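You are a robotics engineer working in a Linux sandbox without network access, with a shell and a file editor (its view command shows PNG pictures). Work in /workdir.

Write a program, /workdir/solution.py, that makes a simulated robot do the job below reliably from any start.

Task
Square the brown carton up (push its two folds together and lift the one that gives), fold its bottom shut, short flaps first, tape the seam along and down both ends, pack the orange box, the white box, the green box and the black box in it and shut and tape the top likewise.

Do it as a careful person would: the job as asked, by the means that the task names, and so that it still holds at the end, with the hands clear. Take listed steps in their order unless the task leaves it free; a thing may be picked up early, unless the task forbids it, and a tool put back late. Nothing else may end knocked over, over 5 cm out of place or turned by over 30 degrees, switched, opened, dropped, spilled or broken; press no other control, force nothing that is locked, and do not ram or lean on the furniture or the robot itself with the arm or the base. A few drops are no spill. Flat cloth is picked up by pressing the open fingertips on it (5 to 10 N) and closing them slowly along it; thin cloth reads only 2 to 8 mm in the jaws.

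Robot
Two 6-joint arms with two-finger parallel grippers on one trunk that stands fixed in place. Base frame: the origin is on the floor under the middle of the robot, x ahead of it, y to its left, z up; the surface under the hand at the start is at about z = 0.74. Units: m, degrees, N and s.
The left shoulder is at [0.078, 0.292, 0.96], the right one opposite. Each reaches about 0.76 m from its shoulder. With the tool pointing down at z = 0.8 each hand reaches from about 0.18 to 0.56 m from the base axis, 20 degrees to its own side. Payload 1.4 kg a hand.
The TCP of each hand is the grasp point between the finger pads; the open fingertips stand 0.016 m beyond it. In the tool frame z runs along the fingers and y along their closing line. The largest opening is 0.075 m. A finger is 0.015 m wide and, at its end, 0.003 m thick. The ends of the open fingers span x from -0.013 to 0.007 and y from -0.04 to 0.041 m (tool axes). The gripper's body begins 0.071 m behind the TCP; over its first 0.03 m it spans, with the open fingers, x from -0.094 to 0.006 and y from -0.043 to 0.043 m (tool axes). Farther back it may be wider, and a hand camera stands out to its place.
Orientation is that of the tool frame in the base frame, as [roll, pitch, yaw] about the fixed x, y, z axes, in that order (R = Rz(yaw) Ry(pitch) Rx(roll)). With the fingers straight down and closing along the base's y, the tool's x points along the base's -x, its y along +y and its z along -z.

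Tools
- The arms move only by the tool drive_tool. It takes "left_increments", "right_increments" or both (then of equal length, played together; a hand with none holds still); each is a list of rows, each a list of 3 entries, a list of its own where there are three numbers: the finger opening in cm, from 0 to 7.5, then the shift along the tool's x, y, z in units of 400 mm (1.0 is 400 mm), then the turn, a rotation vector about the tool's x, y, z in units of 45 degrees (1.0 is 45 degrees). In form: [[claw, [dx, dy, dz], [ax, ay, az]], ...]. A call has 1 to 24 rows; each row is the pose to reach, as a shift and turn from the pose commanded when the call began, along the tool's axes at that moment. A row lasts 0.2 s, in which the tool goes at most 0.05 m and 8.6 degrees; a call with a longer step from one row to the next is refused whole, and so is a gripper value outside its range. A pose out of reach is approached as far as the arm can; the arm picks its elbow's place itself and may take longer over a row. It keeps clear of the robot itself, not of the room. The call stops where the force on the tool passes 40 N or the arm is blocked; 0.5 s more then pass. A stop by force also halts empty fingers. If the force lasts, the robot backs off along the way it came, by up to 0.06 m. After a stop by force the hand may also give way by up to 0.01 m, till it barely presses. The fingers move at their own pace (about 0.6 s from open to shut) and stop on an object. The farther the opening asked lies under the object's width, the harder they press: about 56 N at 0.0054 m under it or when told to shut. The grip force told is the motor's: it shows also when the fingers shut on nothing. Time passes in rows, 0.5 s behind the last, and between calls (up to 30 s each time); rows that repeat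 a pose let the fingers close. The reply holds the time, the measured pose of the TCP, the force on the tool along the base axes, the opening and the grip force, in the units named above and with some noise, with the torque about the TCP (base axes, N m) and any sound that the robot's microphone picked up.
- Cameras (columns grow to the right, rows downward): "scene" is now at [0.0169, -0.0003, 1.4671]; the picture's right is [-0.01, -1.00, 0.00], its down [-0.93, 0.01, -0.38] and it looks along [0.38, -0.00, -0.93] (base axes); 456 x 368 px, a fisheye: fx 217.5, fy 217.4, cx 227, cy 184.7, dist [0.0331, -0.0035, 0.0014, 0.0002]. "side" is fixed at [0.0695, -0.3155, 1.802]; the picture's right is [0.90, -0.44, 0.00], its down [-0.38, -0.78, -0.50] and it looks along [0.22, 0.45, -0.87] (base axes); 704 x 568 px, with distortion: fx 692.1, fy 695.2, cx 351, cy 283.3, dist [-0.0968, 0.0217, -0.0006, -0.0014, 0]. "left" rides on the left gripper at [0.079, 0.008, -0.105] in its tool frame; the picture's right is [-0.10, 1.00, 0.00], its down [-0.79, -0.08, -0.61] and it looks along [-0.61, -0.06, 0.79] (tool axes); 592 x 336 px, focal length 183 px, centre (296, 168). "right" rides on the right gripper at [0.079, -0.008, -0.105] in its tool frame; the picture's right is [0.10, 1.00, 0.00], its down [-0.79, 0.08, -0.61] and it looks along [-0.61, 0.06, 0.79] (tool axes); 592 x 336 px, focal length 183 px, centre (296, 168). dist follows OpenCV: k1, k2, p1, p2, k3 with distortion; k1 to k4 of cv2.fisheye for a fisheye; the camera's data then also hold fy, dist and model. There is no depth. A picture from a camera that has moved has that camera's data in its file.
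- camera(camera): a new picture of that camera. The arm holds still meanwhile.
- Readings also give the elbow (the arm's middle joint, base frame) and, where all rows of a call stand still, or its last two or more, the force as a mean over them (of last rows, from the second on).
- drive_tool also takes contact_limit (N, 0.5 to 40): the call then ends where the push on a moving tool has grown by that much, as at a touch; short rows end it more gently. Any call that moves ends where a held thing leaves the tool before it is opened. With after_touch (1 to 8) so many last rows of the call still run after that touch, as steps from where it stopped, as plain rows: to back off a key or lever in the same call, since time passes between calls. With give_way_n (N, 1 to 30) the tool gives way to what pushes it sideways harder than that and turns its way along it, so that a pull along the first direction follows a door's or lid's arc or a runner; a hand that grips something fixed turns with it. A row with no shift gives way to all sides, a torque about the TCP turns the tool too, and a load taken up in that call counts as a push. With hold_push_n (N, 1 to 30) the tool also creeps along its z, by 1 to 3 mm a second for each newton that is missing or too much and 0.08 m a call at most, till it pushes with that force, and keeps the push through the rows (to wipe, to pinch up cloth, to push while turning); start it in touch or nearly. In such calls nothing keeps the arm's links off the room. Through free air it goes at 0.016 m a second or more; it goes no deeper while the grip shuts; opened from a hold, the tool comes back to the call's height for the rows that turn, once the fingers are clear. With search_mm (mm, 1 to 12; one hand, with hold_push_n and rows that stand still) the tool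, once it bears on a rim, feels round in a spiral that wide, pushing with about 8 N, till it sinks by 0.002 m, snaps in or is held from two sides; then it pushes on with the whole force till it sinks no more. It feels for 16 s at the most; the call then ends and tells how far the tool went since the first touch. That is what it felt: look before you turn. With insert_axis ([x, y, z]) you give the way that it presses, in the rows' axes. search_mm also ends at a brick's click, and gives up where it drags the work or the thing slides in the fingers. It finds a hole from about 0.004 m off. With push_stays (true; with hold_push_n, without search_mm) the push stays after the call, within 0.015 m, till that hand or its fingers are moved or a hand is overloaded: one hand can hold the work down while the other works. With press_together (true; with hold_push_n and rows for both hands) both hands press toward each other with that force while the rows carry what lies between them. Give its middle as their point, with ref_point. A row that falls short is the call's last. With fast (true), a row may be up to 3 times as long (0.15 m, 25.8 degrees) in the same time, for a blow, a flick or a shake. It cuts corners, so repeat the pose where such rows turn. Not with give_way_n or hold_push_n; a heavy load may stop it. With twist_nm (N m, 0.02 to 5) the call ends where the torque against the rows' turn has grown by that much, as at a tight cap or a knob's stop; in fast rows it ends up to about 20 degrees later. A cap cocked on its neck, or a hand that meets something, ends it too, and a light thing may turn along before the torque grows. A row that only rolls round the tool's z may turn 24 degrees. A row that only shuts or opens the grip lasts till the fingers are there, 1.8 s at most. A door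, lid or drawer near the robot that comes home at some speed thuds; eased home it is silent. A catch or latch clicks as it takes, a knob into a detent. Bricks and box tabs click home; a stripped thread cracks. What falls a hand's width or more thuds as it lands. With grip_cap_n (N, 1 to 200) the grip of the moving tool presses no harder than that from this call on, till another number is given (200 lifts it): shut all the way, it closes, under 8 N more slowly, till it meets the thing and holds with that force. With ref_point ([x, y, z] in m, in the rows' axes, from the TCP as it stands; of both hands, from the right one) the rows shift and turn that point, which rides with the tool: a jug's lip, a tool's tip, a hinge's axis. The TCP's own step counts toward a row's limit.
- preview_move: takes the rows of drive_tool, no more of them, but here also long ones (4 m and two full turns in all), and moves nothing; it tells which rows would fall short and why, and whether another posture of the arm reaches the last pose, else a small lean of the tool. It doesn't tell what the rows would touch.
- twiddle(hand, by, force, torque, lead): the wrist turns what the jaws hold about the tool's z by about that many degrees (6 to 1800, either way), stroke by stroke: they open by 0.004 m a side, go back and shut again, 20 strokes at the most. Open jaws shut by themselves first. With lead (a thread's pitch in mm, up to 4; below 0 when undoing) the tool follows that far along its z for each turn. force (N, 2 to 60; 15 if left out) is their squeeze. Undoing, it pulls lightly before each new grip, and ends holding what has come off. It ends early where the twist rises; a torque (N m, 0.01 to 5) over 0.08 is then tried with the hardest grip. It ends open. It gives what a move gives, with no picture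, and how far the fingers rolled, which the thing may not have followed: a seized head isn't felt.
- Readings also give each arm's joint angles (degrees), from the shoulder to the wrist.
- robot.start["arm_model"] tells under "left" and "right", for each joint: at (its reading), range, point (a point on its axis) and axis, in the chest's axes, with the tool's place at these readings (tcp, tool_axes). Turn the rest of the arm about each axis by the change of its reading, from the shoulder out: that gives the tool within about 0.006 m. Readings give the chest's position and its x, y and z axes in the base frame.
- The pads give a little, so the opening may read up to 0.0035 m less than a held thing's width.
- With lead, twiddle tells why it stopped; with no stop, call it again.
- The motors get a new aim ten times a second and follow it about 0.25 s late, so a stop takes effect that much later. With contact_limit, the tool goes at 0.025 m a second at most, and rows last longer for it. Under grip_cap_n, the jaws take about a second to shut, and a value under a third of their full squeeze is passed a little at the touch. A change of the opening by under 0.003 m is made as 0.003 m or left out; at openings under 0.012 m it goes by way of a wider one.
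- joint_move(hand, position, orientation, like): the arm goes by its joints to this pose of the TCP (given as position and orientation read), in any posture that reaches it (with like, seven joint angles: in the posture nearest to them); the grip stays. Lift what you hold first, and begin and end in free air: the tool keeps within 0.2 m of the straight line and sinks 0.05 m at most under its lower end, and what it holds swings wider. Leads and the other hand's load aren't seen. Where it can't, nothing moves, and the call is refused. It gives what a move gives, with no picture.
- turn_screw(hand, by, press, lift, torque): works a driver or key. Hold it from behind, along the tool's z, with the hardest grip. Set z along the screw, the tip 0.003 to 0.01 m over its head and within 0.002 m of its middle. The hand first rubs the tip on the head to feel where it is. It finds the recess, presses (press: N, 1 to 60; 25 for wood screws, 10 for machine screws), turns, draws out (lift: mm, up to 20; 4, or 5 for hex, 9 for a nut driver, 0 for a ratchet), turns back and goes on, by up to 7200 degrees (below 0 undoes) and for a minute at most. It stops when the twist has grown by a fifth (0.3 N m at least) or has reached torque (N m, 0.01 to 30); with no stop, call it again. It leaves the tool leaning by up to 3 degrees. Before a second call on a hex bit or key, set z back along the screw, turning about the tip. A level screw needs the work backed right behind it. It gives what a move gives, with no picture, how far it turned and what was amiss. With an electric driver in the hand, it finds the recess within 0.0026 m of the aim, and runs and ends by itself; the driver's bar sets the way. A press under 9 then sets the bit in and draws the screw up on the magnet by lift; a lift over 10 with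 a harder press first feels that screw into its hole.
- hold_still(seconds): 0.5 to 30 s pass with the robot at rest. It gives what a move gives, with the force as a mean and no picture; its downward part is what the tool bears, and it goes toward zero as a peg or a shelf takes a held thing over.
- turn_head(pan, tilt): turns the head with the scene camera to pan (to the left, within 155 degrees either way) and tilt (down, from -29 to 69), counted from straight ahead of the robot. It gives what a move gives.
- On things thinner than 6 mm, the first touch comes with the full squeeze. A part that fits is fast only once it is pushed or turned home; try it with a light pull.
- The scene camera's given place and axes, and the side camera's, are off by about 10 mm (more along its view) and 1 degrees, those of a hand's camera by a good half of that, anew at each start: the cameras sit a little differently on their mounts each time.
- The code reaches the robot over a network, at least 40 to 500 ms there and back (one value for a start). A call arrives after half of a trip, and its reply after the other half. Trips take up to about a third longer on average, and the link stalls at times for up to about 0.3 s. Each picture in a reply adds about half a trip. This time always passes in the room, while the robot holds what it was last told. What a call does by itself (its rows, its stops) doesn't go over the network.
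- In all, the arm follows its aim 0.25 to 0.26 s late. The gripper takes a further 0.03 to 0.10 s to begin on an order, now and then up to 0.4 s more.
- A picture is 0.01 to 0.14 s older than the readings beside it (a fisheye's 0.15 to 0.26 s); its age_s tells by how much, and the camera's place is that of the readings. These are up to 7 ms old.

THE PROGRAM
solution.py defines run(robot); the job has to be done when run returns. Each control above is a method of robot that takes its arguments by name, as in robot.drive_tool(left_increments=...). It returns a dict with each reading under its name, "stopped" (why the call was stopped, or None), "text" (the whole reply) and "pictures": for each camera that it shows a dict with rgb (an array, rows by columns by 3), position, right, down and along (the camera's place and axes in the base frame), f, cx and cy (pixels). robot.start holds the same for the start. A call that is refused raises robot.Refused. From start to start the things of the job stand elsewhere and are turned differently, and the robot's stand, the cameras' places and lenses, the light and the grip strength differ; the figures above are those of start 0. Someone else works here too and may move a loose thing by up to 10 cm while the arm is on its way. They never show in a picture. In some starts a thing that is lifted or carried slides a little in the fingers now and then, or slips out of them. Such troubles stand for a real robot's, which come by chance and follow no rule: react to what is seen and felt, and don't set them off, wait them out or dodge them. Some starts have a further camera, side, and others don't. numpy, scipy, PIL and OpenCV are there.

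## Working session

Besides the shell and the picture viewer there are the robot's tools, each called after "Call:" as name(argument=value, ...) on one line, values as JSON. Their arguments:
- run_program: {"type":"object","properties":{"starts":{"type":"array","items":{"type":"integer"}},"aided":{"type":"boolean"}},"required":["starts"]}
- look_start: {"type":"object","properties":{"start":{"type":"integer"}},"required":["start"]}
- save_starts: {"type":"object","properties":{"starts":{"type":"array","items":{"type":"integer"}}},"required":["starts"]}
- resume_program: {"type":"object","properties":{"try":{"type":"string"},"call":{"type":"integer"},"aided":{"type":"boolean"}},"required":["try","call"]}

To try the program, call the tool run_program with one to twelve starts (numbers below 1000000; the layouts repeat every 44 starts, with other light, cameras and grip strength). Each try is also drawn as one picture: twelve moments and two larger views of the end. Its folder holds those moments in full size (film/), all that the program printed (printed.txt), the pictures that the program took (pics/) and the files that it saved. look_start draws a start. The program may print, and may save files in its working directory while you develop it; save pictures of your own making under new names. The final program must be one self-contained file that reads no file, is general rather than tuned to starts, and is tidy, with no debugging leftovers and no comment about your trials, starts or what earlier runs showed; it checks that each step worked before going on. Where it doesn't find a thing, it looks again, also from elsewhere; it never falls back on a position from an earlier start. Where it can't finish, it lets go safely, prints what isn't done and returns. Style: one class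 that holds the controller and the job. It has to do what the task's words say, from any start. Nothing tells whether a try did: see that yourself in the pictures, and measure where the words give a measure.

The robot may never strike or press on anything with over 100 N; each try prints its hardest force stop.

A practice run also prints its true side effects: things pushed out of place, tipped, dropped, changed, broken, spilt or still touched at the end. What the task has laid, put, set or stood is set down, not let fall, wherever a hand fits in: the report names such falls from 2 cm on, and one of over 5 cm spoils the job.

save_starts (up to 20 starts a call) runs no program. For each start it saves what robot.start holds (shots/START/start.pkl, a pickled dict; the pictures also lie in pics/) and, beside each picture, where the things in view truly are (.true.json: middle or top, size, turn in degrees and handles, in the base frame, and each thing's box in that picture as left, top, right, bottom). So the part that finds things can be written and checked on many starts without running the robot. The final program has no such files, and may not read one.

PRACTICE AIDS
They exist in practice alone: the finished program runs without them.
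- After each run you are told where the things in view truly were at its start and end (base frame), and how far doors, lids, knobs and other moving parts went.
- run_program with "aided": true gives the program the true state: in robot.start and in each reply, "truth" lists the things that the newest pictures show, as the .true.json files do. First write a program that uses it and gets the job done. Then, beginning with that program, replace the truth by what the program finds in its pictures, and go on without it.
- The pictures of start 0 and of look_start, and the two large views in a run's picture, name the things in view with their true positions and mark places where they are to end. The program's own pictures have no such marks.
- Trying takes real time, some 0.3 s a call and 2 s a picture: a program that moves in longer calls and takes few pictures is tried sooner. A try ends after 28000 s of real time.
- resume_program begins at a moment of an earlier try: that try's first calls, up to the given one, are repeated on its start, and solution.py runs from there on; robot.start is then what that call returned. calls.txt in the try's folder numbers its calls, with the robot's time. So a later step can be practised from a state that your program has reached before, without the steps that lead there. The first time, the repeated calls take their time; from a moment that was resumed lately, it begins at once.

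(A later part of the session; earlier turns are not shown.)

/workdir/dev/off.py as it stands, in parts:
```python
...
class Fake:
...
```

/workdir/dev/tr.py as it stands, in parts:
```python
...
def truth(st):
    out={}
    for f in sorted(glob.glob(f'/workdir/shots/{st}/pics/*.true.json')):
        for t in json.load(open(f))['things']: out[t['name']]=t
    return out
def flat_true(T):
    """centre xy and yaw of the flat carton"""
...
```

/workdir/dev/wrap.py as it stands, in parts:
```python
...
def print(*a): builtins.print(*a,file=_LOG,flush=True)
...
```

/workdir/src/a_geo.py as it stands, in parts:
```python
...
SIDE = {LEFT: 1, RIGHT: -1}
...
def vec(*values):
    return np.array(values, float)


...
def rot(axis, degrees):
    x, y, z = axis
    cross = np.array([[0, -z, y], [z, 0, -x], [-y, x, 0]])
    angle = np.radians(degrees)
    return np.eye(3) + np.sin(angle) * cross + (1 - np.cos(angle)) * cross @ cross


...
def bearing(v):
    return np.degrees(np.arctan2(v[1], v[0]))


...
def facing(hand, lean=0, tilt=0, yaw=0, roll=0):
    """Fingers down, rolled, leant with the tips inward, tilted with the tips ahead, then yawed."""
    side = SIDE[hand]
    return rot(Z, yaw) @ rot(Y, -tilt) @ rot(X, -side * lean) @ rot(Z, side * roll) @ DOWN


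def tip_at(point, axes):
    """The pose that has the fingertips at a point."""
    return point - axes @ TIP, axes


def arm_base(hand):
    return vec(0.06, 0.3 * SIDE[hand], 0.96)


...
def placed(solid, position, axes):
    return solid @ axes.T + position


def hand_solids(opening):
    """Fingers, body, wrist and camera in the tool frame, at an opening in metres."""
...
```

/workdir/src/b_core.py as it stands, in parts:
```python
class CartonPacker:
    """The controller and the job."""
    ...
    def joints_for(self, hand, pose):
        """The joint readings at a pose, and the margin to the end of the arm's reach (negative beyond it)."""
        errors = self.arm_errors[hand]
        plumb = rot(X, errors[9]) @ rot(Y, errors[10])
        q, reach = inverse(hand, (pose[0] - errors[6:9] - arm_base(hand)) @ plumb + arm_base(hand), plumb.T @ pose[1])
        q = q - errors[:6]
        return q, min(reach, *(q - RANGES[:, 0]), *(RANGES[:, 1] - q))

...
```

```bash
cd /workdir; cat src/b_core.py src/c_calib.py src/z_end.py
```

```text
class CartonPacker:
    """The controller and the job."""

    PARKED = vec(-65, -10, 105, 70, 90, 0)
    REST_POSTURE = vec(0, 20, 100, 60, 90, 0)
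    FINGER_ENDS = vec((0.004, -0.04, 0.015), (0.004, 0.04, 0.015))

    def __init__(self, robot):
        self.robot = robot
        self.reading = robot.start
        self.arm_errors = {hand: np.zeros(11) for hand in HANDS}
        self.mount_errors = {camera: np.zeros(6) for camera in (*HANDS, 'scene')}
        self.command = {hand: self.read_pose(hand) for hand in HANDS}
        self.claw = {hand: OPEN for hand in HANDS}

    # ---- Readings and motion. Poses are true ones: the arms' errors are taken out on the way. ----

    def read_pose(self, hand):
        return (np.array(self.reading[hand + '_position'], float),
                Rotation.from_euler('xyz', self.reading[hand + '_orientation'], degrees=True).as_matrix())

    def read_joints(self, hand):
        return inverse(hand, *self.read_pose(hand))[0]

    def true_pose(self, hand, q):
        return arm_with_errors(hand, q, self.arm_errors[hand])

    def pose(self, hand):
        return self.true_pose(hand, self.read_joints(hand))

    def aim(self, hand):
        """The pose that a hand was last told to take."""
        return self.true_pose(hand, inverse(hand, *self.command[hand])[0])

    def tip(self, hand):
        position, axes = self.pose(hand)
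        return position + axes @ TIP

    def force(self, hand):
        return np.array(self.reading.get(hand + '_mean force', self.reading[hand + '_contact_force']), float)

    def opening(self, hand):
        return self.reading[hand + '_grip_width']

    def joints_for(self, hand, pose):
        """The joint readings at a pose, and the margin to the end of the arm's reach (negative beyond it)."""
        errors = self.arm_errors[hand]
        plumb = rot(X, errors[9]) @ rot(Y, errors[10])
        q, reach = inverse(hand, (pose[0] - errors[6:9] - arm_base(hand)) @ plumb + arm_base(hand), plumb.T @ pose[1])
        q = q - errors[:6]
        return q, min(reach, *(q - RANGES[:, 0]), *(RANGES[:, 1] - q))

    def pushing(self, hand, pose, force, point=TIP):
        """The aim that leaves the soft arm at a pose while it exerts a force at a point of the tool."""
        def place(q):
            position, axes = self.true_pose(hand, q)
            return position + axes @ point
        q = self.joints_for(hand, pose)[0]
        torques = [(place(q + 0.01 * e) - place(q)) @ force / np.radians(0.01) for e in np.eye(6)]
        return self.true_pose(hand, q + YIELD * torques)

    def move(self, left=(), right=(), step=0.04, hold=0, **options):
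        """Leads the hands together through poses, each with an optional finger opening in cm as third entry.

        A row covers at most step metres; hold repeats the last row. Returns why the robot stopped, if it did.
        """
        ways = {hand: way if isinstance(way, list) else [way] for hand, way in zip(HANDS, (left, right)) if way}
        here = {hand: self.aim(hand) for hand in ways}
        rows = {hand: [] for hand in ways}
        for i in range(max(map(len, ways.values()))):
            goals = {hand: way[min(i, len(way) - 1)] for hand, way in ways.items()}
            turns = {hand: turn_between(here[hand][1], goals[hand][1]) for hand in ways}
            count = int(max(max(np.linalg.norm(goals[hand][0] - here[hand][0]) / step,
                                np.linalg.norm(turns[hand]) / 7.5) for hand in ways) - 1e-3) + 1
            for hand, (position, _, *claw) in goals.items():
                self.claw[hand] = claw[0] if claw else self.claw[hand]
                for share in np.arange(1, count + 1) / count:
                    pose = (here[hand][0] + (position - here[hand][0]) * share,
                            here[hand][1] @ turned(turns[hand] * share))
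                    rows[hand].append((self.joints_for(hand, pose)[0], self.claw[hand]))
                here[hand] = goals[hand]
        return self.play({hand: rows[hand] + rows[hand][-1:] * hold for hand in rows}, **options)

    def swing(self, left=None, right=None, hold=0):
        """Takes the hands through free air to poses, with all joints turning evenly."""
        goals = {hand: self.joints_for(hand, goal)[0] for hand, goal in zip(HANDS, (left, right)) if goal}
        starts = {hand: inverse(hand, *self.command[hand])[0] for hand in goals}
        shares = [0.5 - 0.5 * np.cos(angle) for angle in np.linspace(0, np.pi, 7)[1:]]
        for hand, goal in zip(HANDS, (left, right)):
            if goal and len(goal) > 2:
                self.claw[hand] = goal[2]
        rows = {hand: [(starts[hand] + (goals[hand] - starts[hand]) * share, self.claw[hand])
                       for share in shares + [1] * hold] for hand in goals}
        if self.play(rows):
            raise Failure('an arm met something on its way')

    def play(self, rows, **options):
        """Drives rows of (joint readings, finger opening), with rows put in between where a step is too long."""
        here = {hand: inverse(hand, *self.command[hand])[0] for hand in rows}
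        poses = {hand: [] for hand in rows}
        for row in zip(*rows.values()):
            goals = {hand: np.clip(q, RANGES[:, 0] + 1, RANGES[:, 1] - 1) for hand, (q, _) in zip(rows, row)}
            for count in itertools.count(1):
                parts = {hand: [forward(hand, q) for q in np.linspace(here[hand], goals[hand], count + 1)]
                         for hand in rows}
                if all(np.linalg.norm(b[0] - a[0]) < 0.048 and np.linalg.norm(turn_between(a[1], b[1])) < 8.4
                       for part in parts.values() for a, b in zip(part, part[1:])):
                    break
            for hand, (_, claw) in zip(rows, row):
                poses[hand] += [(*pose, claw) for pose in parts[hand][1:]]
            here = goals
        for first in range(0, max(map(len, poses.values())), 24):
            increments = {}
            for hand in rows:
                origin, axes = self.command[hand]
                increments[hand + '_increments'] = [
                    [float(claw), list((position - origin) @ axes / 0.4), list(turn_between(axes, goal) / 45)]
                    for position, goal, claw in poses[hand][first:first + 24]]
                self.command[hand] = poses[hand][first:first + 24][-1][:2]
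            self.reading = self.robot.drive_tool(**increments, **options)
            if self.reading['stopped'] or any('short' in key for key in self.reading):
                self.command.update({hand: self.read_pose(hand) for hand in rows})
            if self.reading['stopped']:
                return self.reading['stopped']
        return None

    def settle(self, left=None, right=None, tolerance=0.0012, tries=3):
        """Brings the hands to poses in free air, making up for what the joints' friction leaves short."""
        goals = {hand: goal for hand, goal in zip(HANDS, (left, right)) if goal}
        self.move(hold=1, **goals)
        for _ in range(tries):
            rows = {}
            for hand, goal in goals.items():
                if np.linalg.norm(self.pose(hand)[0] - goal[0]) > tolerance:
                    short = self.joints_for(hand, goal)[0] - self.read_joints(hand)
                    rows[hand] = [(inverse(hand, *self.command[hand])[0] + 0.8 * short, self.claw[hand])] * 2
            if rows:
                self.play(rows)

    def shifted(self, hand, offset, *claw):
        position, axes = self.aim(hand)
        return (position + offset, axes, *claw)

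    def grip(self, hand, claw, rows=4, **options):
        self.move(**{hand: self.shifted(hand, 0 * Z, claw)}, hold=rows - 1, **options)

    def wait(self, seconds):
        self.reading = self.robot.hold_still(seconds=seconds)

    def park(self, *hands):
        """Swings hands out to the sides, where they hide nothing from the head."""
        self.swing(**{hand: self.true_pose(hand, self.PARKED) for hand in hands})

    # ---- Pictures ----

    def robot_solids(self, camera):
        """The parts of the robot that can hide something from a camera."""
        solids = [block((0.1, y, 0.86), (0.16, y + 0.1, 0.9)) for y in np.arange(-0.4, 0.35, 0.1)]
        for hand in HANDS:
            parts = [placed(solid, *self.pose(hand)) for solid in hand_solids(self.opening(hand))]
            joints = [block(point - 0.038, point + 0.038) for point in links(hand, self.read_joints(hand))[0][:4]]
            solids += parts[:3] if hand == camera else parts + [np.r_[a, b] for a, b in zip(joints, joints[1:])]
        return solids

    def corrected(self, view, arm_errors, mount_errors):
        """A view with its camera moved from where it was reported to where the errors put it."""
        position, axes = view['reported']
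        if view['camera'] in HANDS:
            read, read_axes = forward(view['camera'], view['joints'])
            true, true_axes = arm_with_errors(view['camera'], view['joints'], arm_errors)
            position, axes = true + true_axes @ read_axes.T @ (position - read), true_axes @ read_axes.T @ axes
        return dict(view, position=position + axes @ mount_errors[:3], axes=axes @ turned(mount_errors[3:]))

    def look(self, camera):
        """A new picture, with its camera's true pose and the mask of what the robot doesn't hide."""
        view = dict(self.robot.camera(camera=camera)['pictures'][camera], camera=camera)
        axes = Rotation.from_matrix(np.c_[view['right'], view['down'], view['along']]).as_matrix()
        view.update(rgb=view['rgb'].astype(np.float32), reported=(np.array(view['position'], float), axes),
                    joints=self.read_joints(camera) if camera in HANDS else None)
        view = self.corrected(view, self.arm_errors.get(camera), self.mount_errors[camera])
        view['clear'] = 255 - cv2.dilate(shadow(view, self.robot_solids(camera)), np.ones((9, 9), np.uint8))
        return view

    # ---- Calibration on the flat carton ----

    def find_flat(self, view):
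        """The flat carton's (x, y, yaw) in a picture from the head, or None."""
        rgb, clear, places = top_view(view, TABLE + 0.01)
        votes = np.where(is_colour(rgb, 'brown'), 1.0, -1.0) * clear
        guess, score = best_rectangle(votes, places, (0.222, 0.32), range(-48, 49, 3))
        if score < 0.45:
            return None
        return fit_outline(lambda x: (flat_solids(*x), [view]), guess, (0.02, 0.02, 5), 'brown', (6, 3, 2))[0]

    def survey(self, hand, centre):
        """Pictures of a spot from one hand, in postures that differ in every joint."""
        views = []
        heading = bearing(centre - arm_base(hand))
        for lean, tilt, roll in ((30, 25, 40), (30, 25, -45), (10, 36, -60), (0, 14, 0), (-12, 25, -20),
                                 (0, 30, 70), (15, 38, 20)):
            axes = facing(hand, lean, tilt, heading, roll)
            position = centre + 0.02 * axes[:, 0]
            pose = position + axes[:, 2] * (0.94 - position[2]) / axes[2, 2], axes
            near_trunk = any(corner[0] < 0.12 and abs(corner[1]) < 0.12
                             for solid in hand_solids(0.075) for corner in placed(solid, *pose))
            if self.joints_for(hand, pose)[1] > 2 and not near_trunk:
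                self.swing(hold=3, **{hand: pose})
                views.append(self.look(hand))
        self.park(hand)
        return views

    def fingertips(self, view, mount_errors):
        """Where the ends of the open fingers should be in a picture from their hand."""
        ends = placed(self.FINGER_ENDS, *forward(view['camera'], view['joints']))
        return project(self.corrected(view, np.zeros(11), mount_errors), ends)

    def find_fingertips(self, views):
        """Where one hand's pictures show the ends of its open fingers, which are dark in all of them."""
        brightest = np.max([view['rgb'].max(-1) for view in views], axis=0)
        found = []
        for column, row in self.fingertips(views[0], np.zeros(6)):
            columns, rows = np.meshgrid(np.arange(-22, 22, 0.25) + column, np.arange(-20, 30, 0.25) + row)
            patch = sample(brightest, np.dstack([columns, rows]))
            dark = patch < (np.percentile(patch, 3) + np.percentile(patch, 65)) / 2
            labels = cv2.connectedComponents(dark.astype(np.uint8))[1]
            finger = labels == np.bincount(labels[dark]).argmax()
            end = np.argsort(rows[finger], kind='stable')[:200]
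            found.append((columns[finger][end].mean(), rows[finger][end].mean()))
        return np.array(found)

    def fit_errors(self, views, flat):
        """Finds the errors of both arms and all cameras from pictures of the flat carton; tells if they fit."""
        own = {hand: [view for view in views if view['camera'] == hand] for hand in HANDS}
        tips = {hand: self.find_fingertips(own[hand]) for hand in HANDS}

        def unpack(x):
            arms, mounts = {}, {'scene': x[3:9]}
            for hand, part in zip(HANDS, np.split(x[9:], 2)):
                # An arm's errors are known to cancel, more or less, at the tool in its resting posture.
                arms[hand], mounts[hand] = part[:11].copy(), part[11:]
                arms[hand][6:9] += (forward(hand, self.REST_POSTURE)[0] + part[6:9]
                                    - arm_with_errors(hand, self.REST_POSTURE, part)[0])
            return arms, mounts

        def build(x):
            arms, mounts = unpack(x)
            return flat_solids(*x[:3]), [self.corrected(v, arms.get(v['camera']), mounts[v['camera']]) for v in views]

        def tip_misses(x):
            return np.ravel([self.fingertips(own[hand][0], unpack(x)[1][hand]) - tips[hand] for hand in HANDS]) / 0.6

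        camera_spread = (0.004, 0.004, 0.008, 0.6, 0.6, 0.6)
        arm_spread = (0.6, 0.6, 0.6, 5, 1.5, 1.5, 0.005, 0.005, 0.005, 1, 1, *camera_spread)
        spread = (0.02, 0.02, 2, *np.multiply(camera_spread, 2), *arm_spread, *arm_spread)
        x, counts = fit_outline(build, np.r_[flat, np.zeros(40)], spread, 'brown', (30, 16, 8, 4, 2.5, 2), tip_misses)
        self.arm_errors, self.mount_errors = unpack(x)
        return x, counts


def run(robot):
    CartonPacker(robot).run()
```

```bash
cd /workdir; cat dev/mk2.sh dev/wrap.py dev/dry.py dev/last.sh dev/off.py dev/mont.py
```

```text
#!/bin/bash
# usage: mk2.sh [run call|mark] < body (defines main(b))
cd /workdir
python3 - "$@" > /tmp/res.py <<'P'
import sys,pickle,base64,glob
b=''
if len(sys.argv)>2:
    d=glob.glob(f'/workdir/runs/{int(sys.argv[1]):03d}_*')[0]; f=open(d+'/states.pkl','rb'); got=None
    try:
        while True:
            x=pickle.load(f)
            if str(x['n'])==sys.argv[2] or x['step']==sys.argv[2]: got=x
    except EOFError: pass
    assert got; b=base64.b64encode(pickle.dumps(got)).decode(); print('resume',d.split('/')[-1],'call',got['n'],file=sys.stderr)
print('RESUME_B64=%r'%b)
P
cat /tmp/res.py src/[a-y]_*.py dev/wrap.py - > solution.py
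python3 -m py_compile solution.py
# ---- dev wrapper ----
import builtins,pickle,base64,json,time,traceback
np.set_printoptions(precision=4,suppress=True,linewidth=220)
_LOG=open('log.txt','w')
def print(*a): builtins.print(*a,file=_LOG,flush=True)
RESUME=pickle.loads(base64.b64decode(RESUME_B64)) if RESUME_B64 else None
V=vec
class Proxy:
    def __init__(p,robot):
        p.robot=robot; p.n=RESUME['n'] if RESUME else 0; p.f=open('states.pkl','wb'); p.Refused=robot.Refused; p.start=robot.start
        p.truth={}; p.note(robot.start); p.owner=None; p.j=open('calls.jsonl','w')
        if 'left_position' not in p.start: p.start=robot.hold_still(seconds=0.5); p.n+=1; p.note(p.start)
    def note(p,r):
        if r.get('truth'): p.truth={t['name']:t for t in r['truth']}
    def dump(p,step=None):
        pickle.dump({'n':p.n,'step':step,'vars':{k:v for k,v in vars(p.owner).items() if k not in('robot','reading','views')}},p.f); p.f.flush()
    def __getattr__(p,name):
        def call(**kw):
            p.n+=1
            r=getattr(p.robot,name)(**kw); p.note(r)
            p.j.write(json.dumps({'n':p.n,'name':name,'r':{k:v for k,v in r.items() if k not in('pictures','text')}},default=str)+'\n'); p.j.flush()
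            if r.get('stopped'): print('#%d STOPPED'%p.n,r['stopped'][:150])
            for k in r:
                if 'short' in k or k=='heard': print('#%d'%p.n,k,str(r[k])[:150])
            return r
        return call
class Dev(CartonPacker):
    def __init__(s,robot):
        super().__init__(Proxy(robot)); s.robot.owner=s; s.views=[]
        if RESUME: vars(s).update(RESUME['vars'])
    def T(s,name): return s.robot.truth.get(name)
    def mark(s,name):
        s.robot.dump(name); print('== MARK',name,'call',s.robot.n,'t=%.0f'%s.reading['clock'])
    def play(s,rows,**kw):
        for h in rows:
            bad=min(min(*(q-RANGES[:,0]),*(RANGES[:,1]-q)) for q,c in rows[h])
            if bad<0: print('!! joint limit',h,round(bad,1),[q.round() for q,c in rows[h] if min(*(q-RANGES[:,0]),*(RANGES[:,1]-q))==bad][0])
        r=super().play(rows,**kw); s.robot.dump(); return r
    def look(s,c):
        if c=='side':
            try: s.robot.camera(camera=c); s.robot.dump()
            except s.robot.Refused: pass
            return
        v=super().look(c); s.robot.dump()
        s.views.append(dict(v,rgb=v['rgb'].astype(np.uint8),n=s.robot.n,truth=dict(s.robot.truth))); return v
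    def show(s,t='',hands=HANDS):
        c=s.T('brown carton') or {}
        print('#%d'%s.robot.n,t,*[f"{h[0]}{s.tip(h).round(3)} F{s.force(h).round(1)}" for h in hands],' '.join(sorted(f"{x['name'][13:].replace(' flap','').replace(' bottom','B').replace(' top','T')}={x['now']:.0f}" for x in s.robot.truth.values() if 'now' in x and abs(x['now'])>2 and 'left wall' not in x['name'] and 'back wall' not in x['name'])),c.get('centre',''),c.get('yaw',''),c.get('tilt',''))
def run(robot):
    b=Dev(robot)
    try: main(b)
    except BaseException: print(traceback.format_exc())
    finally:
        b.robot.dump('end'); pickle.dump(b.views,open('views.pkl','wb'))
# dry run of solution.py on a kinematic mock; usage: dry.py [run call] (truth from that run)
import sys,os,pickle,json,glob,tempfile
src=open('/workdir/solution.py').read(); os.chdir(tempfile.mkdtemp()); exec(src)
start=pickle.load(open('/workdir/shots/26/start.pkl','rb')); T=[]
if len(sys.argv)>2:
    for l in open(glob.glob(f'/workdir/runs/{int(sys.argv[1]):03d}_*')[0]+'/calls.jsonl'):
        d=json.loads(l)
        if d.get('n',0)<=int(sys.argv[2]) or not T: T=d['r'].get('truth',T)
class Mock:
    Refused=KeyError
    def __init__(m):
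        m.P=dict(RESUME['vars']['command']) if RESUME else {h:(np.array(start[h+'_position']),Rotation.from_euler('xyz',start[h+'_orientation'],degrees=True).as_matrix()) for h in HANDS}
        m.w={h:0.03 for h in HANDS}; m.t=0; m.start=m.r()
    def r(m):
        d=dict(start,truth=T,stopped=None,clock=m.t)
        for h in HANDS: d.update({h+'_position':m.P[h][0],h+'_orientation':Rotation.from_matrix(m.P[h][1]).as_euler('xyz',degrees=True),h+'_grip_width':m.w[h],h+'_contact_force':[0,0,0]})
        return d
    def drive_tool(m,**kw):
        for h in HANDS:
            rows=kw.get(h+'_increments')
            if rows:
                p,R=m.P[h]; m.P[h]=(p+R@np.array(rows[-1][1])*0.4,R@turned(np.array(rows[-1][2])*45)); m.w[h]=rows[-1][0]/100; n=len(rows)
        m.t+=0.5+0.2*n; return m.r()
    def __getattr__(m,n): return lambda **kw:m.r()
run(Mock())
L=open('log.txt').read(); i=L.find('Traceback')
builtins.print('\n'.join(l for l in L.split('\n') if l.startswith(('!!','== '))),L[i:] if i>=0 else 'dry ok')
#!/bin/bash
cd /workdir/runs; cd $(ls -d [0-8]* | tail -1); pwd; cut -c1-${1:-260} log.txt; tail -5 printed.txt; ls pics | grep png | grep -v ^000 | tail -${2:-12} | tr '\n' ' '; tail -1 calls.txt
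# offline: exec the sources
import glob,pickle,sys,json
sys.path.insert(0,'/workdir/dev')
exec(''.join(open(f).read() for f in sorted(glob.glob('/workdir/src/[a-y]_*.py'))))
np.set_printoptions(precision=4,suppress=True,linewidth=220)
from tr import truth,flat_true
def save(p,im): cv2.imwrite(p,np.ascontiguousarray(np.clip(im,0,255).astype(np.uint8)[:,:,::-1]))
class Fake:
    def __init__(s,st): s.start=pickle.load(open(f'/workdir/shots/{st}/start.pkl','rb'))
    def camera(s,camera): return s.start
def rundir(n): return glob.glob('/workdir/runs/'+('%03d_start%d'%n if isinstance(n,tuple) else f'{int(n):03d}_*'))[0]
def views(n):
    vs=pickle.load(open(rundir(n)+'/views.pkl','rb'))
    for v in vs: v['rgb']=v['rgb'].astype(np.float32)
    return vs
def state(n,call=None):
    f=open(rundir(n)+'/states.pkl','rb'); got=None
    try:
        while True:
            x=pickle.load(f)
            if call is None or x['n']==call or x['step']==call: got=x
    except EOFError: pass
    b=CartonPacker(Fake(int(rundir(n).split('start')[1])%44)); vars(b).update(got['vars']); return b
def draw(view,solids,k=2,colour=None,reach=3):
    im=view['rgb'].copy(); im[view['clear']==0]=im[view['clear']==0]*0.6+(60,0,60)
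    im=cv2.resize(im,None,fx=k,fy=k,interpolation=cv2.INTER_CUBIC)
    if solids:
        w,n=outline(view,solids); px=project(view,w@np.concatenate(solids))
        off=find_edges(view,px,n,colour,reach) if colour and len(px) else np.zeros(len(px))
        for p,o in zip(px,off):
            cv2.circle(im,tuple(np.rint(((p+0.5)*k-0.5)*8).astype(int)),8,(255,255,0) if abs(o)<1.2 else (255,0,0),-1,shift=3)
    return im
def tile(ims,c):
    h=max(i.shape[0] for i in ims); w=max(i.shape[1] for i in ims); r=-(-len(ims)//c); W=np.zeros((r*h,c*w,3),np.float32)
    for k,i in enumerate(ims): W[k//c*h:k//c*h+i.shape[0],k%c*w:k%c*w+i.shape[1]]=i
    return W
def remask(b,v):
    if v['camera'] in HANDS:
        h=v['camera']; sol=[block((0.1, y, 0.86), (0.16, y + 0.1, 0.9)) for y in np.arange(-0.4, 0.35, 0.1)]+[placed(s,*forward(h,v['joints'])) for s in hand_solids(0.075)[:3]]
    else: sol=[block((0.1, y, 0.86), (0.16, y + 0.1, 0.9)) for y in np.arange(-0.4, 0.35, 0.1)]
    v['clear']=v['clear']&(255-cv2.dilate(shadow(v,sol),np.ones((9,9),np.uint8)))
import sys
from PIL import Image, ImageDraw
import os
def mont(files,out,cols=3,scale=1.0,crop=None):
    ims=[Image.open(f).convert('RGB') for f in files]
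    if crop: ims=[i.crop(crop) for i in ims]
    ims=[i.resize((int(i.width*scale),int(i.height*scale)),Image.LANCZOS) for i in ims]
    w=max(i.width for i in ims);h=max(i.height for i in ims)
    rows=(len(ims)+cols-1)//cols
    W=Image.new('RGB',(w*min(cols,len(ims)),h*rows))
    for k,(i,f) in enumerate(zip(ims,files)):
        ImageDraw.Draw(i).text((4,4),os.path.basename(f),fill='yellow')
        W.paste(i,((k%cols)*w,(k//cols)*h))
    W.save(out)
if __name__=='__main__':
    import argparse
    a=argparse.ArgumentParser(); a.add_argument('f',nargs='+'); a.add_argument('-c',type=int,default=3); a.add_argument('-s',type=float,default=1); a.add_argument('-o',default='/workdir/v/a.png'); a.add_argument('-k',default=None)
    a=a.parse_args(); mont(a.f,a.o,a.c,a.s,tuple(map(int,a.k.split(','))) if a.k else None)
```

```bash
cd /workdir; ls runs; for r in 020 028 029 036; do d=$(ls -d runs/${r}_* | head -1); echo "=== $d"; ls $d; done; d=$(ls -d runs/028_* | head -1); sed -n '/^def main/,$p' $d/solution.py | head -120
```

```text
004_start33
005_start33
006_start33
007_start33
008_start26
009_start26
010_start26
011_start26
012_start26
013_start26
014_start26
015_start26
016_start26
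017_start26
018_start26
019_start26
020_start26
021_start26
022_start26
023_start26
024_start26
025_start26
026_start26
027_start26
028_start26
029_start26
030_start26
031_start26
032_start26
033_start1
034_start0
034_start1
034_start26
035_start26
036_start26
037_start26
038_start26
039_start26
040_start26
041_start26
042_start26
900_start26
=== runs/020_start26
calls.jsonl
calls.txt
film
film.png
log.txt
printed.txt
solution.py
states.pkl
=== runs/028_start26
calls.jsonl
calls.txt
film
film.png
log.txt
pics
printed.txt
solution.py
states.pkl
=== runs/029_start26
calls.jsonl
calls.txt
film
film.png
log.txt
pics
printed.txt
solution.py
states.pkl
=== runs/036_start26
calls.jsonl
calls.txt
film
film.png
log.txt
pics
printed.txt
solution.py
states.pkl
views.pkl
def main(b):
    b.verbose=False
    b.pic('side')
    f=V(*b.T('brown carton back bottom flap')['centre']); e=f-V(0.0325,0,0)   # free edge
    R=lambda tilt,yaw=0:rot('z',yaw)@rot('y',-tilt)@rot('x',-20)@rot('z',-90)@DOWN
    b.go(right=(b.cmd['right'][0]+V(0,-0.08,0.03),b.cmd['right'][1],0))
    p=e+V(0.025,0.01,0.0); z=R(50)[:,2]
    b.go(left=(b.cmd['left'][0]+UP*0.05,b.cmd['left'][1],7.5))
    swing(b,left=(p-0.03*z+UP*0.06,R(50),7.5),right=(V(0.3,-0.28,0.98),ori(-1,25,15),0)); b.go(left=[(p-0.03*z,R(50)),(p,R(50))],step=0.02,hold=1)
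    b.go(left=[(p+V(0.01,0,0.034)*k/6,R(50),7.5-7.5*k/6) for k in range(1,7)],hold=3,tag='close')
    g=p+V(0.01,0,0.034); b.verbose=True
    b.go(left=[(V(g[0],g[1],0.965),R(45)),(V(g[0]+0.02,0.03,1.0),R(30)),(V(0.35,0.05,1.005),R(12)),(V(0.40,0.06,0.99),R(-3)),(V(0.42,0.06,0.975),R(-8))],step=0.02,astep=5,hold=1,tag='90'); b.pic('side'); b.carton()
    b.go(left=[(V(0.42,0.06,0.93),R(-6))],step=0.005,tag='down',contact_limit=4); b.carton()
    b.go(left=b.cmd['left']+(4,),hold=3,tag='open'); b.verbose=False; b.go(left=(b.cmd['left'][0]+V(-0.005,0.02,0.055),R(0)))
    swing(b,left=(V(0.33,0.2,1.02),ori(1,28,15)))
    b.pic('side'); b.carton()
    l,r=[V(*b.T(f'brown carton {h} wall')['centre']) for h in HANDS]
    c=(l+r)/2; u=unit(l-r); yaw=np.degrees(np.arctan2(-u[0],u[1])); fw=np.cross(u,UP)
    if abs(yaw)>15 or c[2]>0.86: return
    def F(a,f,r=0.05,off=0.003):
        t=np.radians(a); out={}
        for h,s in SIDE.items():
            n=s*u*np.cos(t)+UP*np.sin(t); d=-s*u*np.sin(t)+UP*np.cos(t)
            q=V(c[0],c[1],0.892)+s*0.096*u+r*d+off*n-0.018*fw
            out[h]=loaded(h,*tip(q,ori(s,28,15,yaw)),-f*n)+(0,)
        return out
    def way(ps): return {h:[p[h] for p in ps] for h in HANDS}
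    def show(t): print(b.r.n,t,tipof(b,'left').round(3),tipof(b,'right').round(3),b.force('left'),b.force('right'),[(x['name'][13:].replace(' flap',''),x['now']) for x in b.truth if 'now' in x and abs(x['now'])>2],b.T('brown carton')['centre'],b.T('brown carton')['tilt'])
    b.go(**way([F(0,0,0.09,0.03),F(0,0,0.05,0.02),F(0,0,0.05,0.008)]),step=0.02,hold=1,tag='pre'); show('pre')
    for grp in ([(0,0),(15,1.5)],[(30,2.5)],[(45,2.5)],[(60,2.5),(75,2.5),(90,2.5)],[(105,2.5),(120,2.5)]):
        b.go(**way([F(a,f) for a,f in grp]),step=0.007,hold=1); show(grp[-1])
    b.pic('side'); b.r.hold_still(seconds=2)
    b.go(**way([F(a,0) for a in (120,105,90,75,60,45)]),step=0.01,hold=1); show('rel')
    b.go(**way([F(45,0,0.09,0.06)]),hold=1,tag='rel'); b.pic('side'); show('end')
def run(robot):
    b=B(robot)
    try: main(b)
    finally: b.r.dump()
```

```bash
cd /workdir; cat dev/lib1.py; cat dev/tr.py; cat shots/26/pics/000_scene.true.json 2>/dev/null | head -c 3000; ls shots/26 shots/26/pics
```

```text
def true_carton(b):
    l=V(*b.T('brown carton back wall')['centre']); r=V(*b.T('brown carton')['centre'])
    return (l+r)/2
ROLLER=V(0.1415,-0.0505,0.003); GRASP=V(-0.05,-0.017,-0.002); COM=V(0.03,0,0); BETA=27
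GT=rot(Y,-BETA)@DOWN   # tool axes in the gun frame
def intool(p): return (p-GRASP)@GT
def gun_pose(b,roller,G,F=0*Z,w=4.5):
    R=G@GT; pose=(roller-R@intool(ROLLER),R)
    return b.pushing(LEFT,b.pushing(LEFT,pose,w*Z,intool(COM)),F,intool(ROLLER))
upright=lambda lam:rot(Y,lam)@np.c_[-Z,-X,Y]
def roller(b):
    p,R=b.pose(LEFT); return p+R@intool(ROLLER)
def gshow(b,t):
    g=b.T('red tape gun') or {}; p,R=b.pose(LEFT); G=R@GT.T
    b.show(t); print('      roller',roller(b).round(4),'lean %.1f side %.1f'%(np.degrees(np.arctan2(-G[0,0],-G[2,0])),np.degrees(np.arcsin(G[1,0]))),'gun off',((V(*g['centre'])-(p-G@GRASP))*1000).round() if g else '',g.get('yaw'),g.get('tilt'),[ (k,v) for k,v in b.robot.truth.items() if 'tape' in k and 'gun' not in k])
def peek(b,h,target,lean,tilt,yaw,roll,d=0.16):
    R=facing(h,lean,tilt,yaw,roll); p=target-R@V(0.079-0.33*d/0.94,0,-0.105+d)
    return p,R,7.5
import json,glob,numpy as np
def truth(st):
    out={}
    for f in sorted(glob.glob(f'/workdir/shots/{st}/pics/*.true.json')):
        for t in json.load(open(f))['things']: out[t['name']]=t
    return out
def flat_true(T):
    """centre xy and yaw of the flat carton"""
    if isinstance(T,list): T={t['name']:t for t in T}
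    off={'back wall':-0.065,'front wall':0.065,'left wall':0.095,'right wall':-0.095}; out=[]
    for n,o in off.items():
        t=T.get('brown carton '+n)
        if t:
            a=np.array(t['axis']); a=a*np.sign(a[0]); yaw=np.arctan2(a[1],a[0])
            out.append(np.r_[np.array(t['centre'][:2])-o*np.array([-np.sin(yaw),np.cos(yaw)]),np.degrees(yaw)])
    return np.mean(out,0) if out else None
{"time_s": 0.0, "things": [{"name": "orange box", "centre": [0.62, -0.148, 0.757], "size": [0.072, 0.048, 0.034], "yaw": 109.0, "tilt": 0, "foot_top_z": [0.74, 0.774]}, {"name": "brown carton inside", "top": [0.333, 0.078, 0.808], "size": [0.178, 0.118], "yaw": -89.0}, {"name": "white box", "centre": [0.574, 0.067, 0.757], "size": [0.072, 0.048, 0.034], "yaw": -93.0, "tilt": 0, "foot_top_z": [0.74, 0.774], "box": [261, 172, 281, 191]}, {"name": "green box", "centre": [0.615, 0.157, 0.757], "size": [0.072, 0.048, 0.034], "yaw": -96.0, "tilt": 0, "foot_top_z": [0.74, 0.774], "box": [243, 159, 263, 177]}, {"name": "black box", "centre": [0.54, 0.18, 0.757], "size": [0.072, 0.048, 0.034], "yaw": -93.0, "tilt": 0, "foot_top_z": [0.74, 0.774], "box": [232, 170, 253, 188]}, {"name": "brown carton back bottom flap", "centre": [0.295, -0.052, 0.75], "handles": [[0.271, -0.083, 0.75]], "moves": "turns", "axis": [0.01, -1.0, 0.0], "pivot": [0.328, -0.052, 0.75], "now": 0.0, "shut_open": [90.0, 0.0], "box": [251, 234, 304, 271]}, {"name": "brown carton back wall", "centre": [0.374, -0.051, 0.75], "moves": "turns", "axis": [-1.0, -0.01, 0.0], "pivot": [0.375, -0.146, 0.748], "now": 178.0, "shut_open": [90.0, 0.0], "box": [256, 213, 309, 250]}, {"name": "brown carton front bottom flap", "centre": [0.294, 0.078, 0.742], "handles": [[0.269, 0.108, 0.742]], "moves": "turns", "axis": [-0.01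, 1.0, 0.0], "pivot": [0.327, 0.078, 0.742], "now": 0.0, "shut_open": [90.0, 0.0], "box": [217, 236, 265, 258]}, {"name": "brown carton left bottom flap", "centre": [0.298, 0.108, 0.748], "handles": [[0.273, 0.087, 0.749]], "moves": "turns", "axis": [0.01, -1.0, 0.03], "pivot": [0.331, 0.108, 0.748], "now": 0.0, "shut_open": [90.0, 0.0], "box": [217, 223, 255, 250]}, {"name": "red tape gun", "centre": [0.409, 0.329, 0.769], "size": [0.307, 0.125, 0.058], "yaw": 10.0, "tilt": 0, "foot_top_z": [0.74, 0.798], "handles": [[0.32, 0.296, 0.769]], "box": [183, 160, 220, 227]}, {"name": "brown carton back top flap", "centre": [0.453, -0.051, 0.75], "handles": [[0.478, -0.05, 0.75]], "moves": "turns", "axis": [-0.01, 1.0, 0.0], "pivot": [0.42, -0.051, 0.75], "now": 0.0, "shut_open": [90.0, 0.0], "box": [265, 201, 290, 224]}, {"name": "brown carton left wall", "centre": [0.373, 0.109, 0.748], "moves": "turns", "axis": [-1.0, -0.01, 0.0], "pivot": [0.373, 0.044, 0.748], "now": 2.0, "shut_open": [90.0, 0.0], "box": [223, 205, 263, 235]}, {"name": "brown carton left top flap", "centre": [0.447, 0.109, 0.748], "handles": [[0.472, 0.11, 0.748]], "moves": "turns", "axis": [-0.01, 1.0, -0.03], "pivot": [0.414, 0.109, 0.748], "now": 0.0, "shut_open": [90.0, 0.0], "box": [233, 192, 268, 216]}, {"name": "brown carton front top flap", "centre": [0.452, 0.079, 0.742], "handles": [[0.476, 0.079, 0.742]], "moves": "turns", "axis": [0.01, -1.0, 0.0], "pivot": [0.418, 0.079, 0.742], "now": 0.0, "shut_open": [90.0, 0.0]}, {"name": "white guide roller", "centre": [0.405, 0.485, 0.762], "size": [0.022, 0.02shots/26:
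pics
start.pkl

shots/26/pics:
000_left.json
000_left.png
000_left.true.json
000_right.json
000_right.png
000_right.true.json
000_scene.json
000_scene.png
000_scene.true.json
000_side.json
000_side.png
000_side.true.json
```

```bash
cd /workdir; for r in 020 021 036; do d=$(ls -d runs/${r}_* | head -1); echo "=== $d"; sed -n '/^def main/,$p' $d/solution.py | cut -c1-420; done
```

```text
=== runs/020_start26
def main(b):
    x=0.36; yl=0.095; yr=-0.225
    RL=ori(1,25,0,0); RR=ori(-1,25,0,0)
    z={'left':0.7385,'right':0.7435}
    b.verbose=False
    def arc(a,F,lift=0,gap=0):
        t=np.radians(a)
        b.go(left=loaded('left',*tip([x,yl+gap-F*0.0001,z['left']],RL),[0,-F,-0.15*F]),right=loaded('right',*tip([x,yr-gap+F*0.0001+0.13*(1-np.cos(t)),z['right']+lift+0.13*np.sin(t)],RR),[0,F,F*(lift+0.13*np.sin(t))/(0.19+0.13*np.cos(t))]),step=0.008,astep=3,hold=2)
        print(b.r.n,F,'   tips',tipof(b,'left'),tipof(b,'right'),b.force('left'),b.force('right')); b.carton(a,short=True)
    arc(0,0,gap=0.012); fixz(b,z); 
    arc(0,1,gap=0.002); arc(0,8); arc(0,8,0.03)
    for F in (12,16,20,25,30):
        arc(0,F,0.03)
        if b.T('brown carton left wall')['now']>5: break
def run(robot):
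    b=B(robot)
    try: main(b)
    finally: b.r.dump()
=== runs/021_start26
def main(b):
    x=0.362; yl=0.095; yr=-0.225; zl=0.7385; zr=0.7435
    RR=ori(-1,25)
    b.verbose=False
    def L(F,lean): return loaded('left',*tip([x,yl-F*0.00025,zl],ori(1,lean)),[0,-F,-0.15*F-1])
    def Rt(a,F):
        t=np.radians(a); r=np.interp(a,[30,90,145],[0.13,0.118,0.095])
        if a<90:
            f=V(0,F,F*0.13*np.sin(t)/(0.19+0.13*np.cos(t))); p=V(x,yr+0.13*(1-np.cos(t))+F*0.00025-0.002*a/90,zr-0.003+0.13*np.sin(t)-(0.13-r))
        else:
            f=V(0,F*np.sin(t),F*np.cos(t)); p=V(x,yr+0.128-r*np.cos(t),zr-0.003+r*np.sin(t))
        return loaded('right',*tip(p,RR),f)
    def show(a): print(b.r.n,a,'   tips',tipof(b,'left'),tipof(b,'right'),b.force('left'),b.force('right')); b.carton(a,short=True)
    for grp in ([(17,12,25),(22,8,25),(35,6,28)],[(45,4,31),(60,3,35),(75,3,38),(90,3,40)],[(100,3,40),(110,3,40)]):
        b.go(left=[L(F,l) for a,F,l in grp],right=[Rt(a,F) for a,F,l in grp],step=0.01,astep=3,hold=1); show(grp[-1][0])
    b.go(left=tip([x,yl+0.09,0.82],ori(1,40)),step=0.03); b.go(left=tip([x,yl+0.14,0.93],ori(1,25))); show(110)
    b.go(right=[Rt(a,3) for a in (120,130,142)],step=0.008,hold=1); show(142)
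    b.go(right=[tip([x,yr+0.128-0.097*np.cos(np.radians(a)),0.7405+0.097*np.sin(np.radians(a))],RR) for a in range(135,69,-13)],step=0.01,hold=1); show('rel')
    b.pic('side'); b.carton()
def run(robot):
    b=B(robot)
    try: main(b)
    finally: b.r.dump()
=== runs/036_start26
def main(b):
    b.look('side'); c,yaw=true_carton(b); yaw=0; print(c,yaw); G=rot(Z,yaw)
    def F(a,f,r=0.048,off=0.004):
        out={}
        for h in HANDS:
            s=SIDE[h]; K=G@rot(X,s*a); n=s*K@Y; d=K@Z
            q=V(c[0],c[1],0.8975)+s*0.067*G@Y+r*d+off*n
            out[h]=b.pushing(h,tip_at(q,facing(h,np.interp(a,[10,90],[65,28]),15,yaw)),-f*n)+(0,)
        return out
    way=lambda ps:{h:[p[h] for p in ps] for h in HANDS}
    b.swing(**F(0,0,0.10,0.05)); b.move(**F(0,0,0.048,0.03)); b.settle(**F(0,0,0.048,0.012)); b.show('pre')
    for grp in ([(0,0),(5,2)],[(12,4),(20,6)],[(30,6)],[(45,5)],[(60,5),(75,5)],[(90,6)]):
        b.move(**way([F(a,f) for a,f in grp]),step=0.006,hold=1); b.show(grp[-1])
    b.look('side'); b.wait(8)
    b.move(**way([F(a,0) for a in (90,75,60,45,30)]),step=0.01,hold=1); b.show('rel')
    b.move(**F(30,0,0.09,0.05)); b.look('side'); b.show('end'); b.mark('creased')
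```

View /workdir/start0/pics/000_side.png

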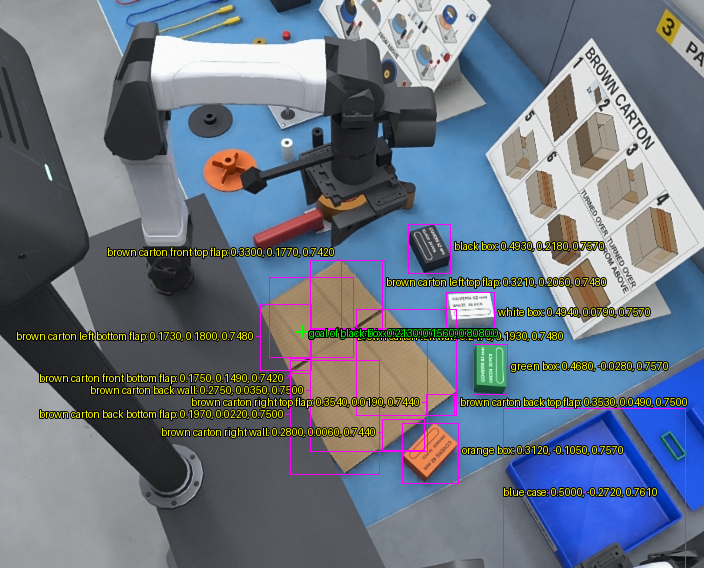

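```bash
cd /workdir; cat > /tmp/a.py <<'E'
exec(open('/workdir/dev/off.py').read())
b=CartonPacker(Fake(26))
for st in range(44):
    T=truth(st); f=flat_true(T); g=T.get('red tape gun')
    ac=rot(Z,f[2])@Y; s='%2d flat %.2f %.2f %3.0f'%(st,*f)
    for h in HANDS:
        p=vec(f[0],f[1],0.742)+SIDE[h]*0.175*ac
        for tilt in range(0,50,2):
            hd=bearing(p-arm_base(h)); R=rot(rot(Z,hd)@Y,-tilt)@facing(h,15,0,f[2]); pose=tip_at(p,R)
            m=b.joints_for(h,pose)[1]
            if m>4: break
        cam=placed(hand_solids(0)[4],*pose)
        s+=' | %s %.2f %.2f tilt %2d camx %.3f camz %.3f'%(h[0],p[0],p[1],tilt,cam[:,0].min(),cam[:,2].max())
    s+=' | gun %.2f %.2f'%tuple(g['centre'][:2]) if g else ''
    print(s)
E
python3 /tmp/a.py
```

```text
 0 flat 0.26 0.10  10 | l 0.23 0.27 tilt  0 camx 0.120 camz 0.890 | r 0.30 -0.07 tilt  0 camx 0.195 camz 0.890
 1 flat 0.31 -0.03 -18 | l 0.36 0.14 tilt  0 camx 0.267 camz 0.890 | r 0.26 -0.20 tilt  0 camx 0.142 camz 0.890 | gun 0.41 0.34
 2 flat 0.32 0.13   7 | l 0.30 0.31 tilt  0 camx 0.191 camz 0.890 | r 0.34 -0.04 tilt  0 camx 0.241 camz 0.890 | gun 0.39 0.43
 3 flat 0.44 0.04  26 | l 0.37 0.19 tilt  0 camx 0.246 camz 0.890 | r 0.52 -0.12 tilt  4 camx 0.418 camz 0.886 | gun 0.54 0.37
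 4 flat 0.31 0.14  12 | l 0.27 0.31 tilt  0 camx 0.159 camz 0.890 | r 0.35 -0.03 tilt  0 camx 0.246 camz 0.890 | gun 0.33 0.43
 5 flat 0.38 0.05  16 | l 0.33 0.22 tilt  0 camx 0.218 camz 0.890 | r 0.43 -0.12 tilt  0 camx 0.331 camz 0.890 | gun 0.49 0.34
 6 flat 0.39 0.10  22 | l 0.32 0.26 tilt  0 camx 0.206 camz 0.890 | r 0.45 -0.07 tilt  0 camx 0.359 camz 0.890 | gun 0.45 0.39
 7 flat 0.32 0.07  11 | l 0.28 0.24 tilt  0 camx 0.171 camz 0.890 | r 0.35 -0.10 tilt  0 camx 0.250 camz 0.890 | gun 0.43 0.34
 8 flat 0.43 -0.03   5 | l 0.41 0.15 tilt  0 camx 0.306 camz 0.890 | r 0.45 -0.20 tilt  0 camx 0.343 camz 0.890 | gun 0.48 0.34
 9 flat 0.37 -0.04 -14 | l 0.41 0.13 tilt  0 camx 0.315 camz 0.890 | r 0.33 -0.21 tilt  0 camx 0.212 camz 0.890 | gun 0.45 0.29
10 flat 0.35 0.10 -10 | l 0.38 0.28 tilt  0 camx 0.275 camz 0.890 | r 0.32 -0.07 tilt  0 camx 0.205 camz 0.890 | gun 0.46 0.38
11 flat 0.31 0.01 -21 | l 0.38 0.18 tilt  0 camx 0.282 camz 0.890 | r 0.25 -0.15 tilt  0 camx 0.132 camz 0.890 | gun 0.49 0.28
12 flat 0.36 0.07 -22 | l 0.43 0.23 tilt  0 camx 0.334 camz 0.890 | r 0.30 -0.10 tilt  0 camx 0.181 camz 0.890 | gun 0.45 0.36
13 flat 0.29 0.05 -32 | l 0.38 0.20 tilt  0 camx 0.294 camz 0.890 | r 0.19 -0.10 tilt  0 camx 0.074 camz 0.890 | gun 0.43 0.37
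14 flat 0.48 0.04   7 | l 0.46 0.22 tilt  0 camx 0.350 camz 0.890 | r 0.50 -0.13 tilt  0 camx 0.400 camz 0.890 | gun 0.53 0.33
15 flat 0.40 -0.04  19 | l 0.34 0.13 tilt  0 camx 0.224 camz 0.890 | r 0.45 -0.20 tilt  0 camx 0.356 camz 0.890 | gun 0.47 0.28
16 flat 0.34 0.06  16 | l 0.29 0.23 tilt  0 camx 0.172 camz 0.890 | r 0.39 -0.11 tilt  0 camx 0.288 camz 0.890 | gun 0.46 0.32
17 flat 0.35 0.12   0 | l 0.35 0.29 tilt  0 camx 0.253 camz 0.890 | r 0.35 -0.05 tilt  0 camx 0.253 camz 0.890 | gun 0.41 0.38
18 flat 0.39 0.03 -21 | l 0.46 0.20 tilt  0 camx 0.360 camz 0.890 | r 0.33 -0.13 tilt  0 camx 0.210 camz 0.890 | gun 0.45 0.39
19 flat 0.46 0.02   0 | l 0.46 0.20 tilt  0 camx 0.353 camz 0.890 | r 0.46 -0.15 tilt  0 camx 0.353 camz 0.890 | gun 0.51 0.28
20 flat 0.41 0.07   0 | l 0.41 0.24 tilt  0 camx 0.303 camz 0.890 | r 0.41 -0.10 tilt  0 camx 0.303 camz 0.890
21 flat 0.41 0.07   0 | l 0.41 0.24 tilt  0 camx 0.303 camz 0.890 | r 0.41 -0.10 tilt  0 camx 0.303 camz 0.890 | gun 0.46 0.33
22 flat 0.40 -0.07   9 | l 0.38 0.10 tilt  0 camx 0.264 camz 0.890 | r 0.43 -0.25 tilt  0 camx 0.327 camz 0.890 | gun 0.52 0.28
23 flat 0.35 -0.07 -10 | l 0.39 0.11 tilt  0 camx 0.285 camz 0.890 | r 0.32 -0.24 tilt  0 camx 0.210 camz 0.890 | gun 0.42 0.29
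24 flat 0.38 0.04  -3 | l 0.38 0.21 tilt  0 camx 0.283 camz 0.890 | r 0.37 -0.14 tilt  0 camx 0.262 camz 0.890 | gun 0.44 0.38
25 flat 0.34 0.01  26 | l 0.26 0.17 tilt  0 camx 0.141 camz 0.890 | r 0.41 -0.15 tilt  0 camx 0.323 camz 0.890 | gun 0.39 0.29
26 flat 0.37 0.01   1 | l 0.37 0.19 tilt  0 camx 0.269 camz 0.890 | r 0.38 -0.16 tilt  0 camx 0.273 camz 0.890 | gun 0.41 0.33
27 flat 0.41 0.06   4 | l 0.40 0.24 tilt  0 camx 0.296 camz 0.890 | r 0.43 -0.11 tilt  0 camx 0.325 camz 0.890 | gun 0.59 0.33
28 flat 0.42 -0.02 -20 | l 0.48 0.15 tilt  0 camx 0.380 camz 0.890 | r 0.36 -0.18 tilt  0 camx 0.239 camz 0.890 | gun 0.49 0.29
29 flat 0.47 0.07  20 | l 0.41 0.23 tilt  0 camx 0.288 camz 0.890 | r 0.53 -0.09 tilt  6 camx 0.423 camz 0.883 | gun 0.49 0.33
30 flat 0.39 0.06   0 | l 0.39 0.23 tilt  0 camx 0.292 camz 0.890 | r 0.39 -0.12 tilt  0 camx 0.292 camz 0.890 | gun 0.43 0.34
31 flat 0.42 0.01  28 | l 0.34 0.16 tilt  0 camx 0.216 camz 0.890 | r 0.50 -0.15 tilt  0 camx 0.411 camz 0.890 | gun 0.52 0.38
32 flat 0.27 0.09 -22 | l 0.34 0.25 tilt  0 camx 0.241 camz 0.890 | r 0.20 -0.07 tilt  0 camx 0.082 camz 0.890 | gun 0.37 0.38
33 flat 0.35 0.07   0 | l 0.35 0.24 tilt  0 camx 0.253 camz 0.890 | r 0.35 -0.10 tilt  0 camx 0.253 camz 0.890 | gun 0.41 0.33
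34 flat 0.45 0.10   2 | l 0.45 0.27 tilt  0 camx 0.344 camz 0.890 | r 0.46 -0.08 tilt  0 camx 0.356 camz 0.890 | gun 0.51 0.43
35 flat 0.41 0.17   0 | l 0.41 0.34 tilt  0 camx 0.303 camz 0.890 | r 0.41 -0.00 tilt  0 camx 0.303 camz 0.890 | gun 0.46 0.43
36 flat 0.34 0.12 -19 | l 0.40 0.29 tilt  0 camx 0.300 camz 0.890 | r 0.29 -0.05 tilt  0 camx 0.168 camz 0.890 | gun 0.50 0.44Traceback (most recent call last):
  File "/tmp/a.py", line 5, in <module>
    ac=rot(Z,f[2])@Y; s='%2d flat %.2f %.2f %3.0f'%(st,*f)
             ~^^^
TypeError: 'NoneType' object is not subscriptable
```

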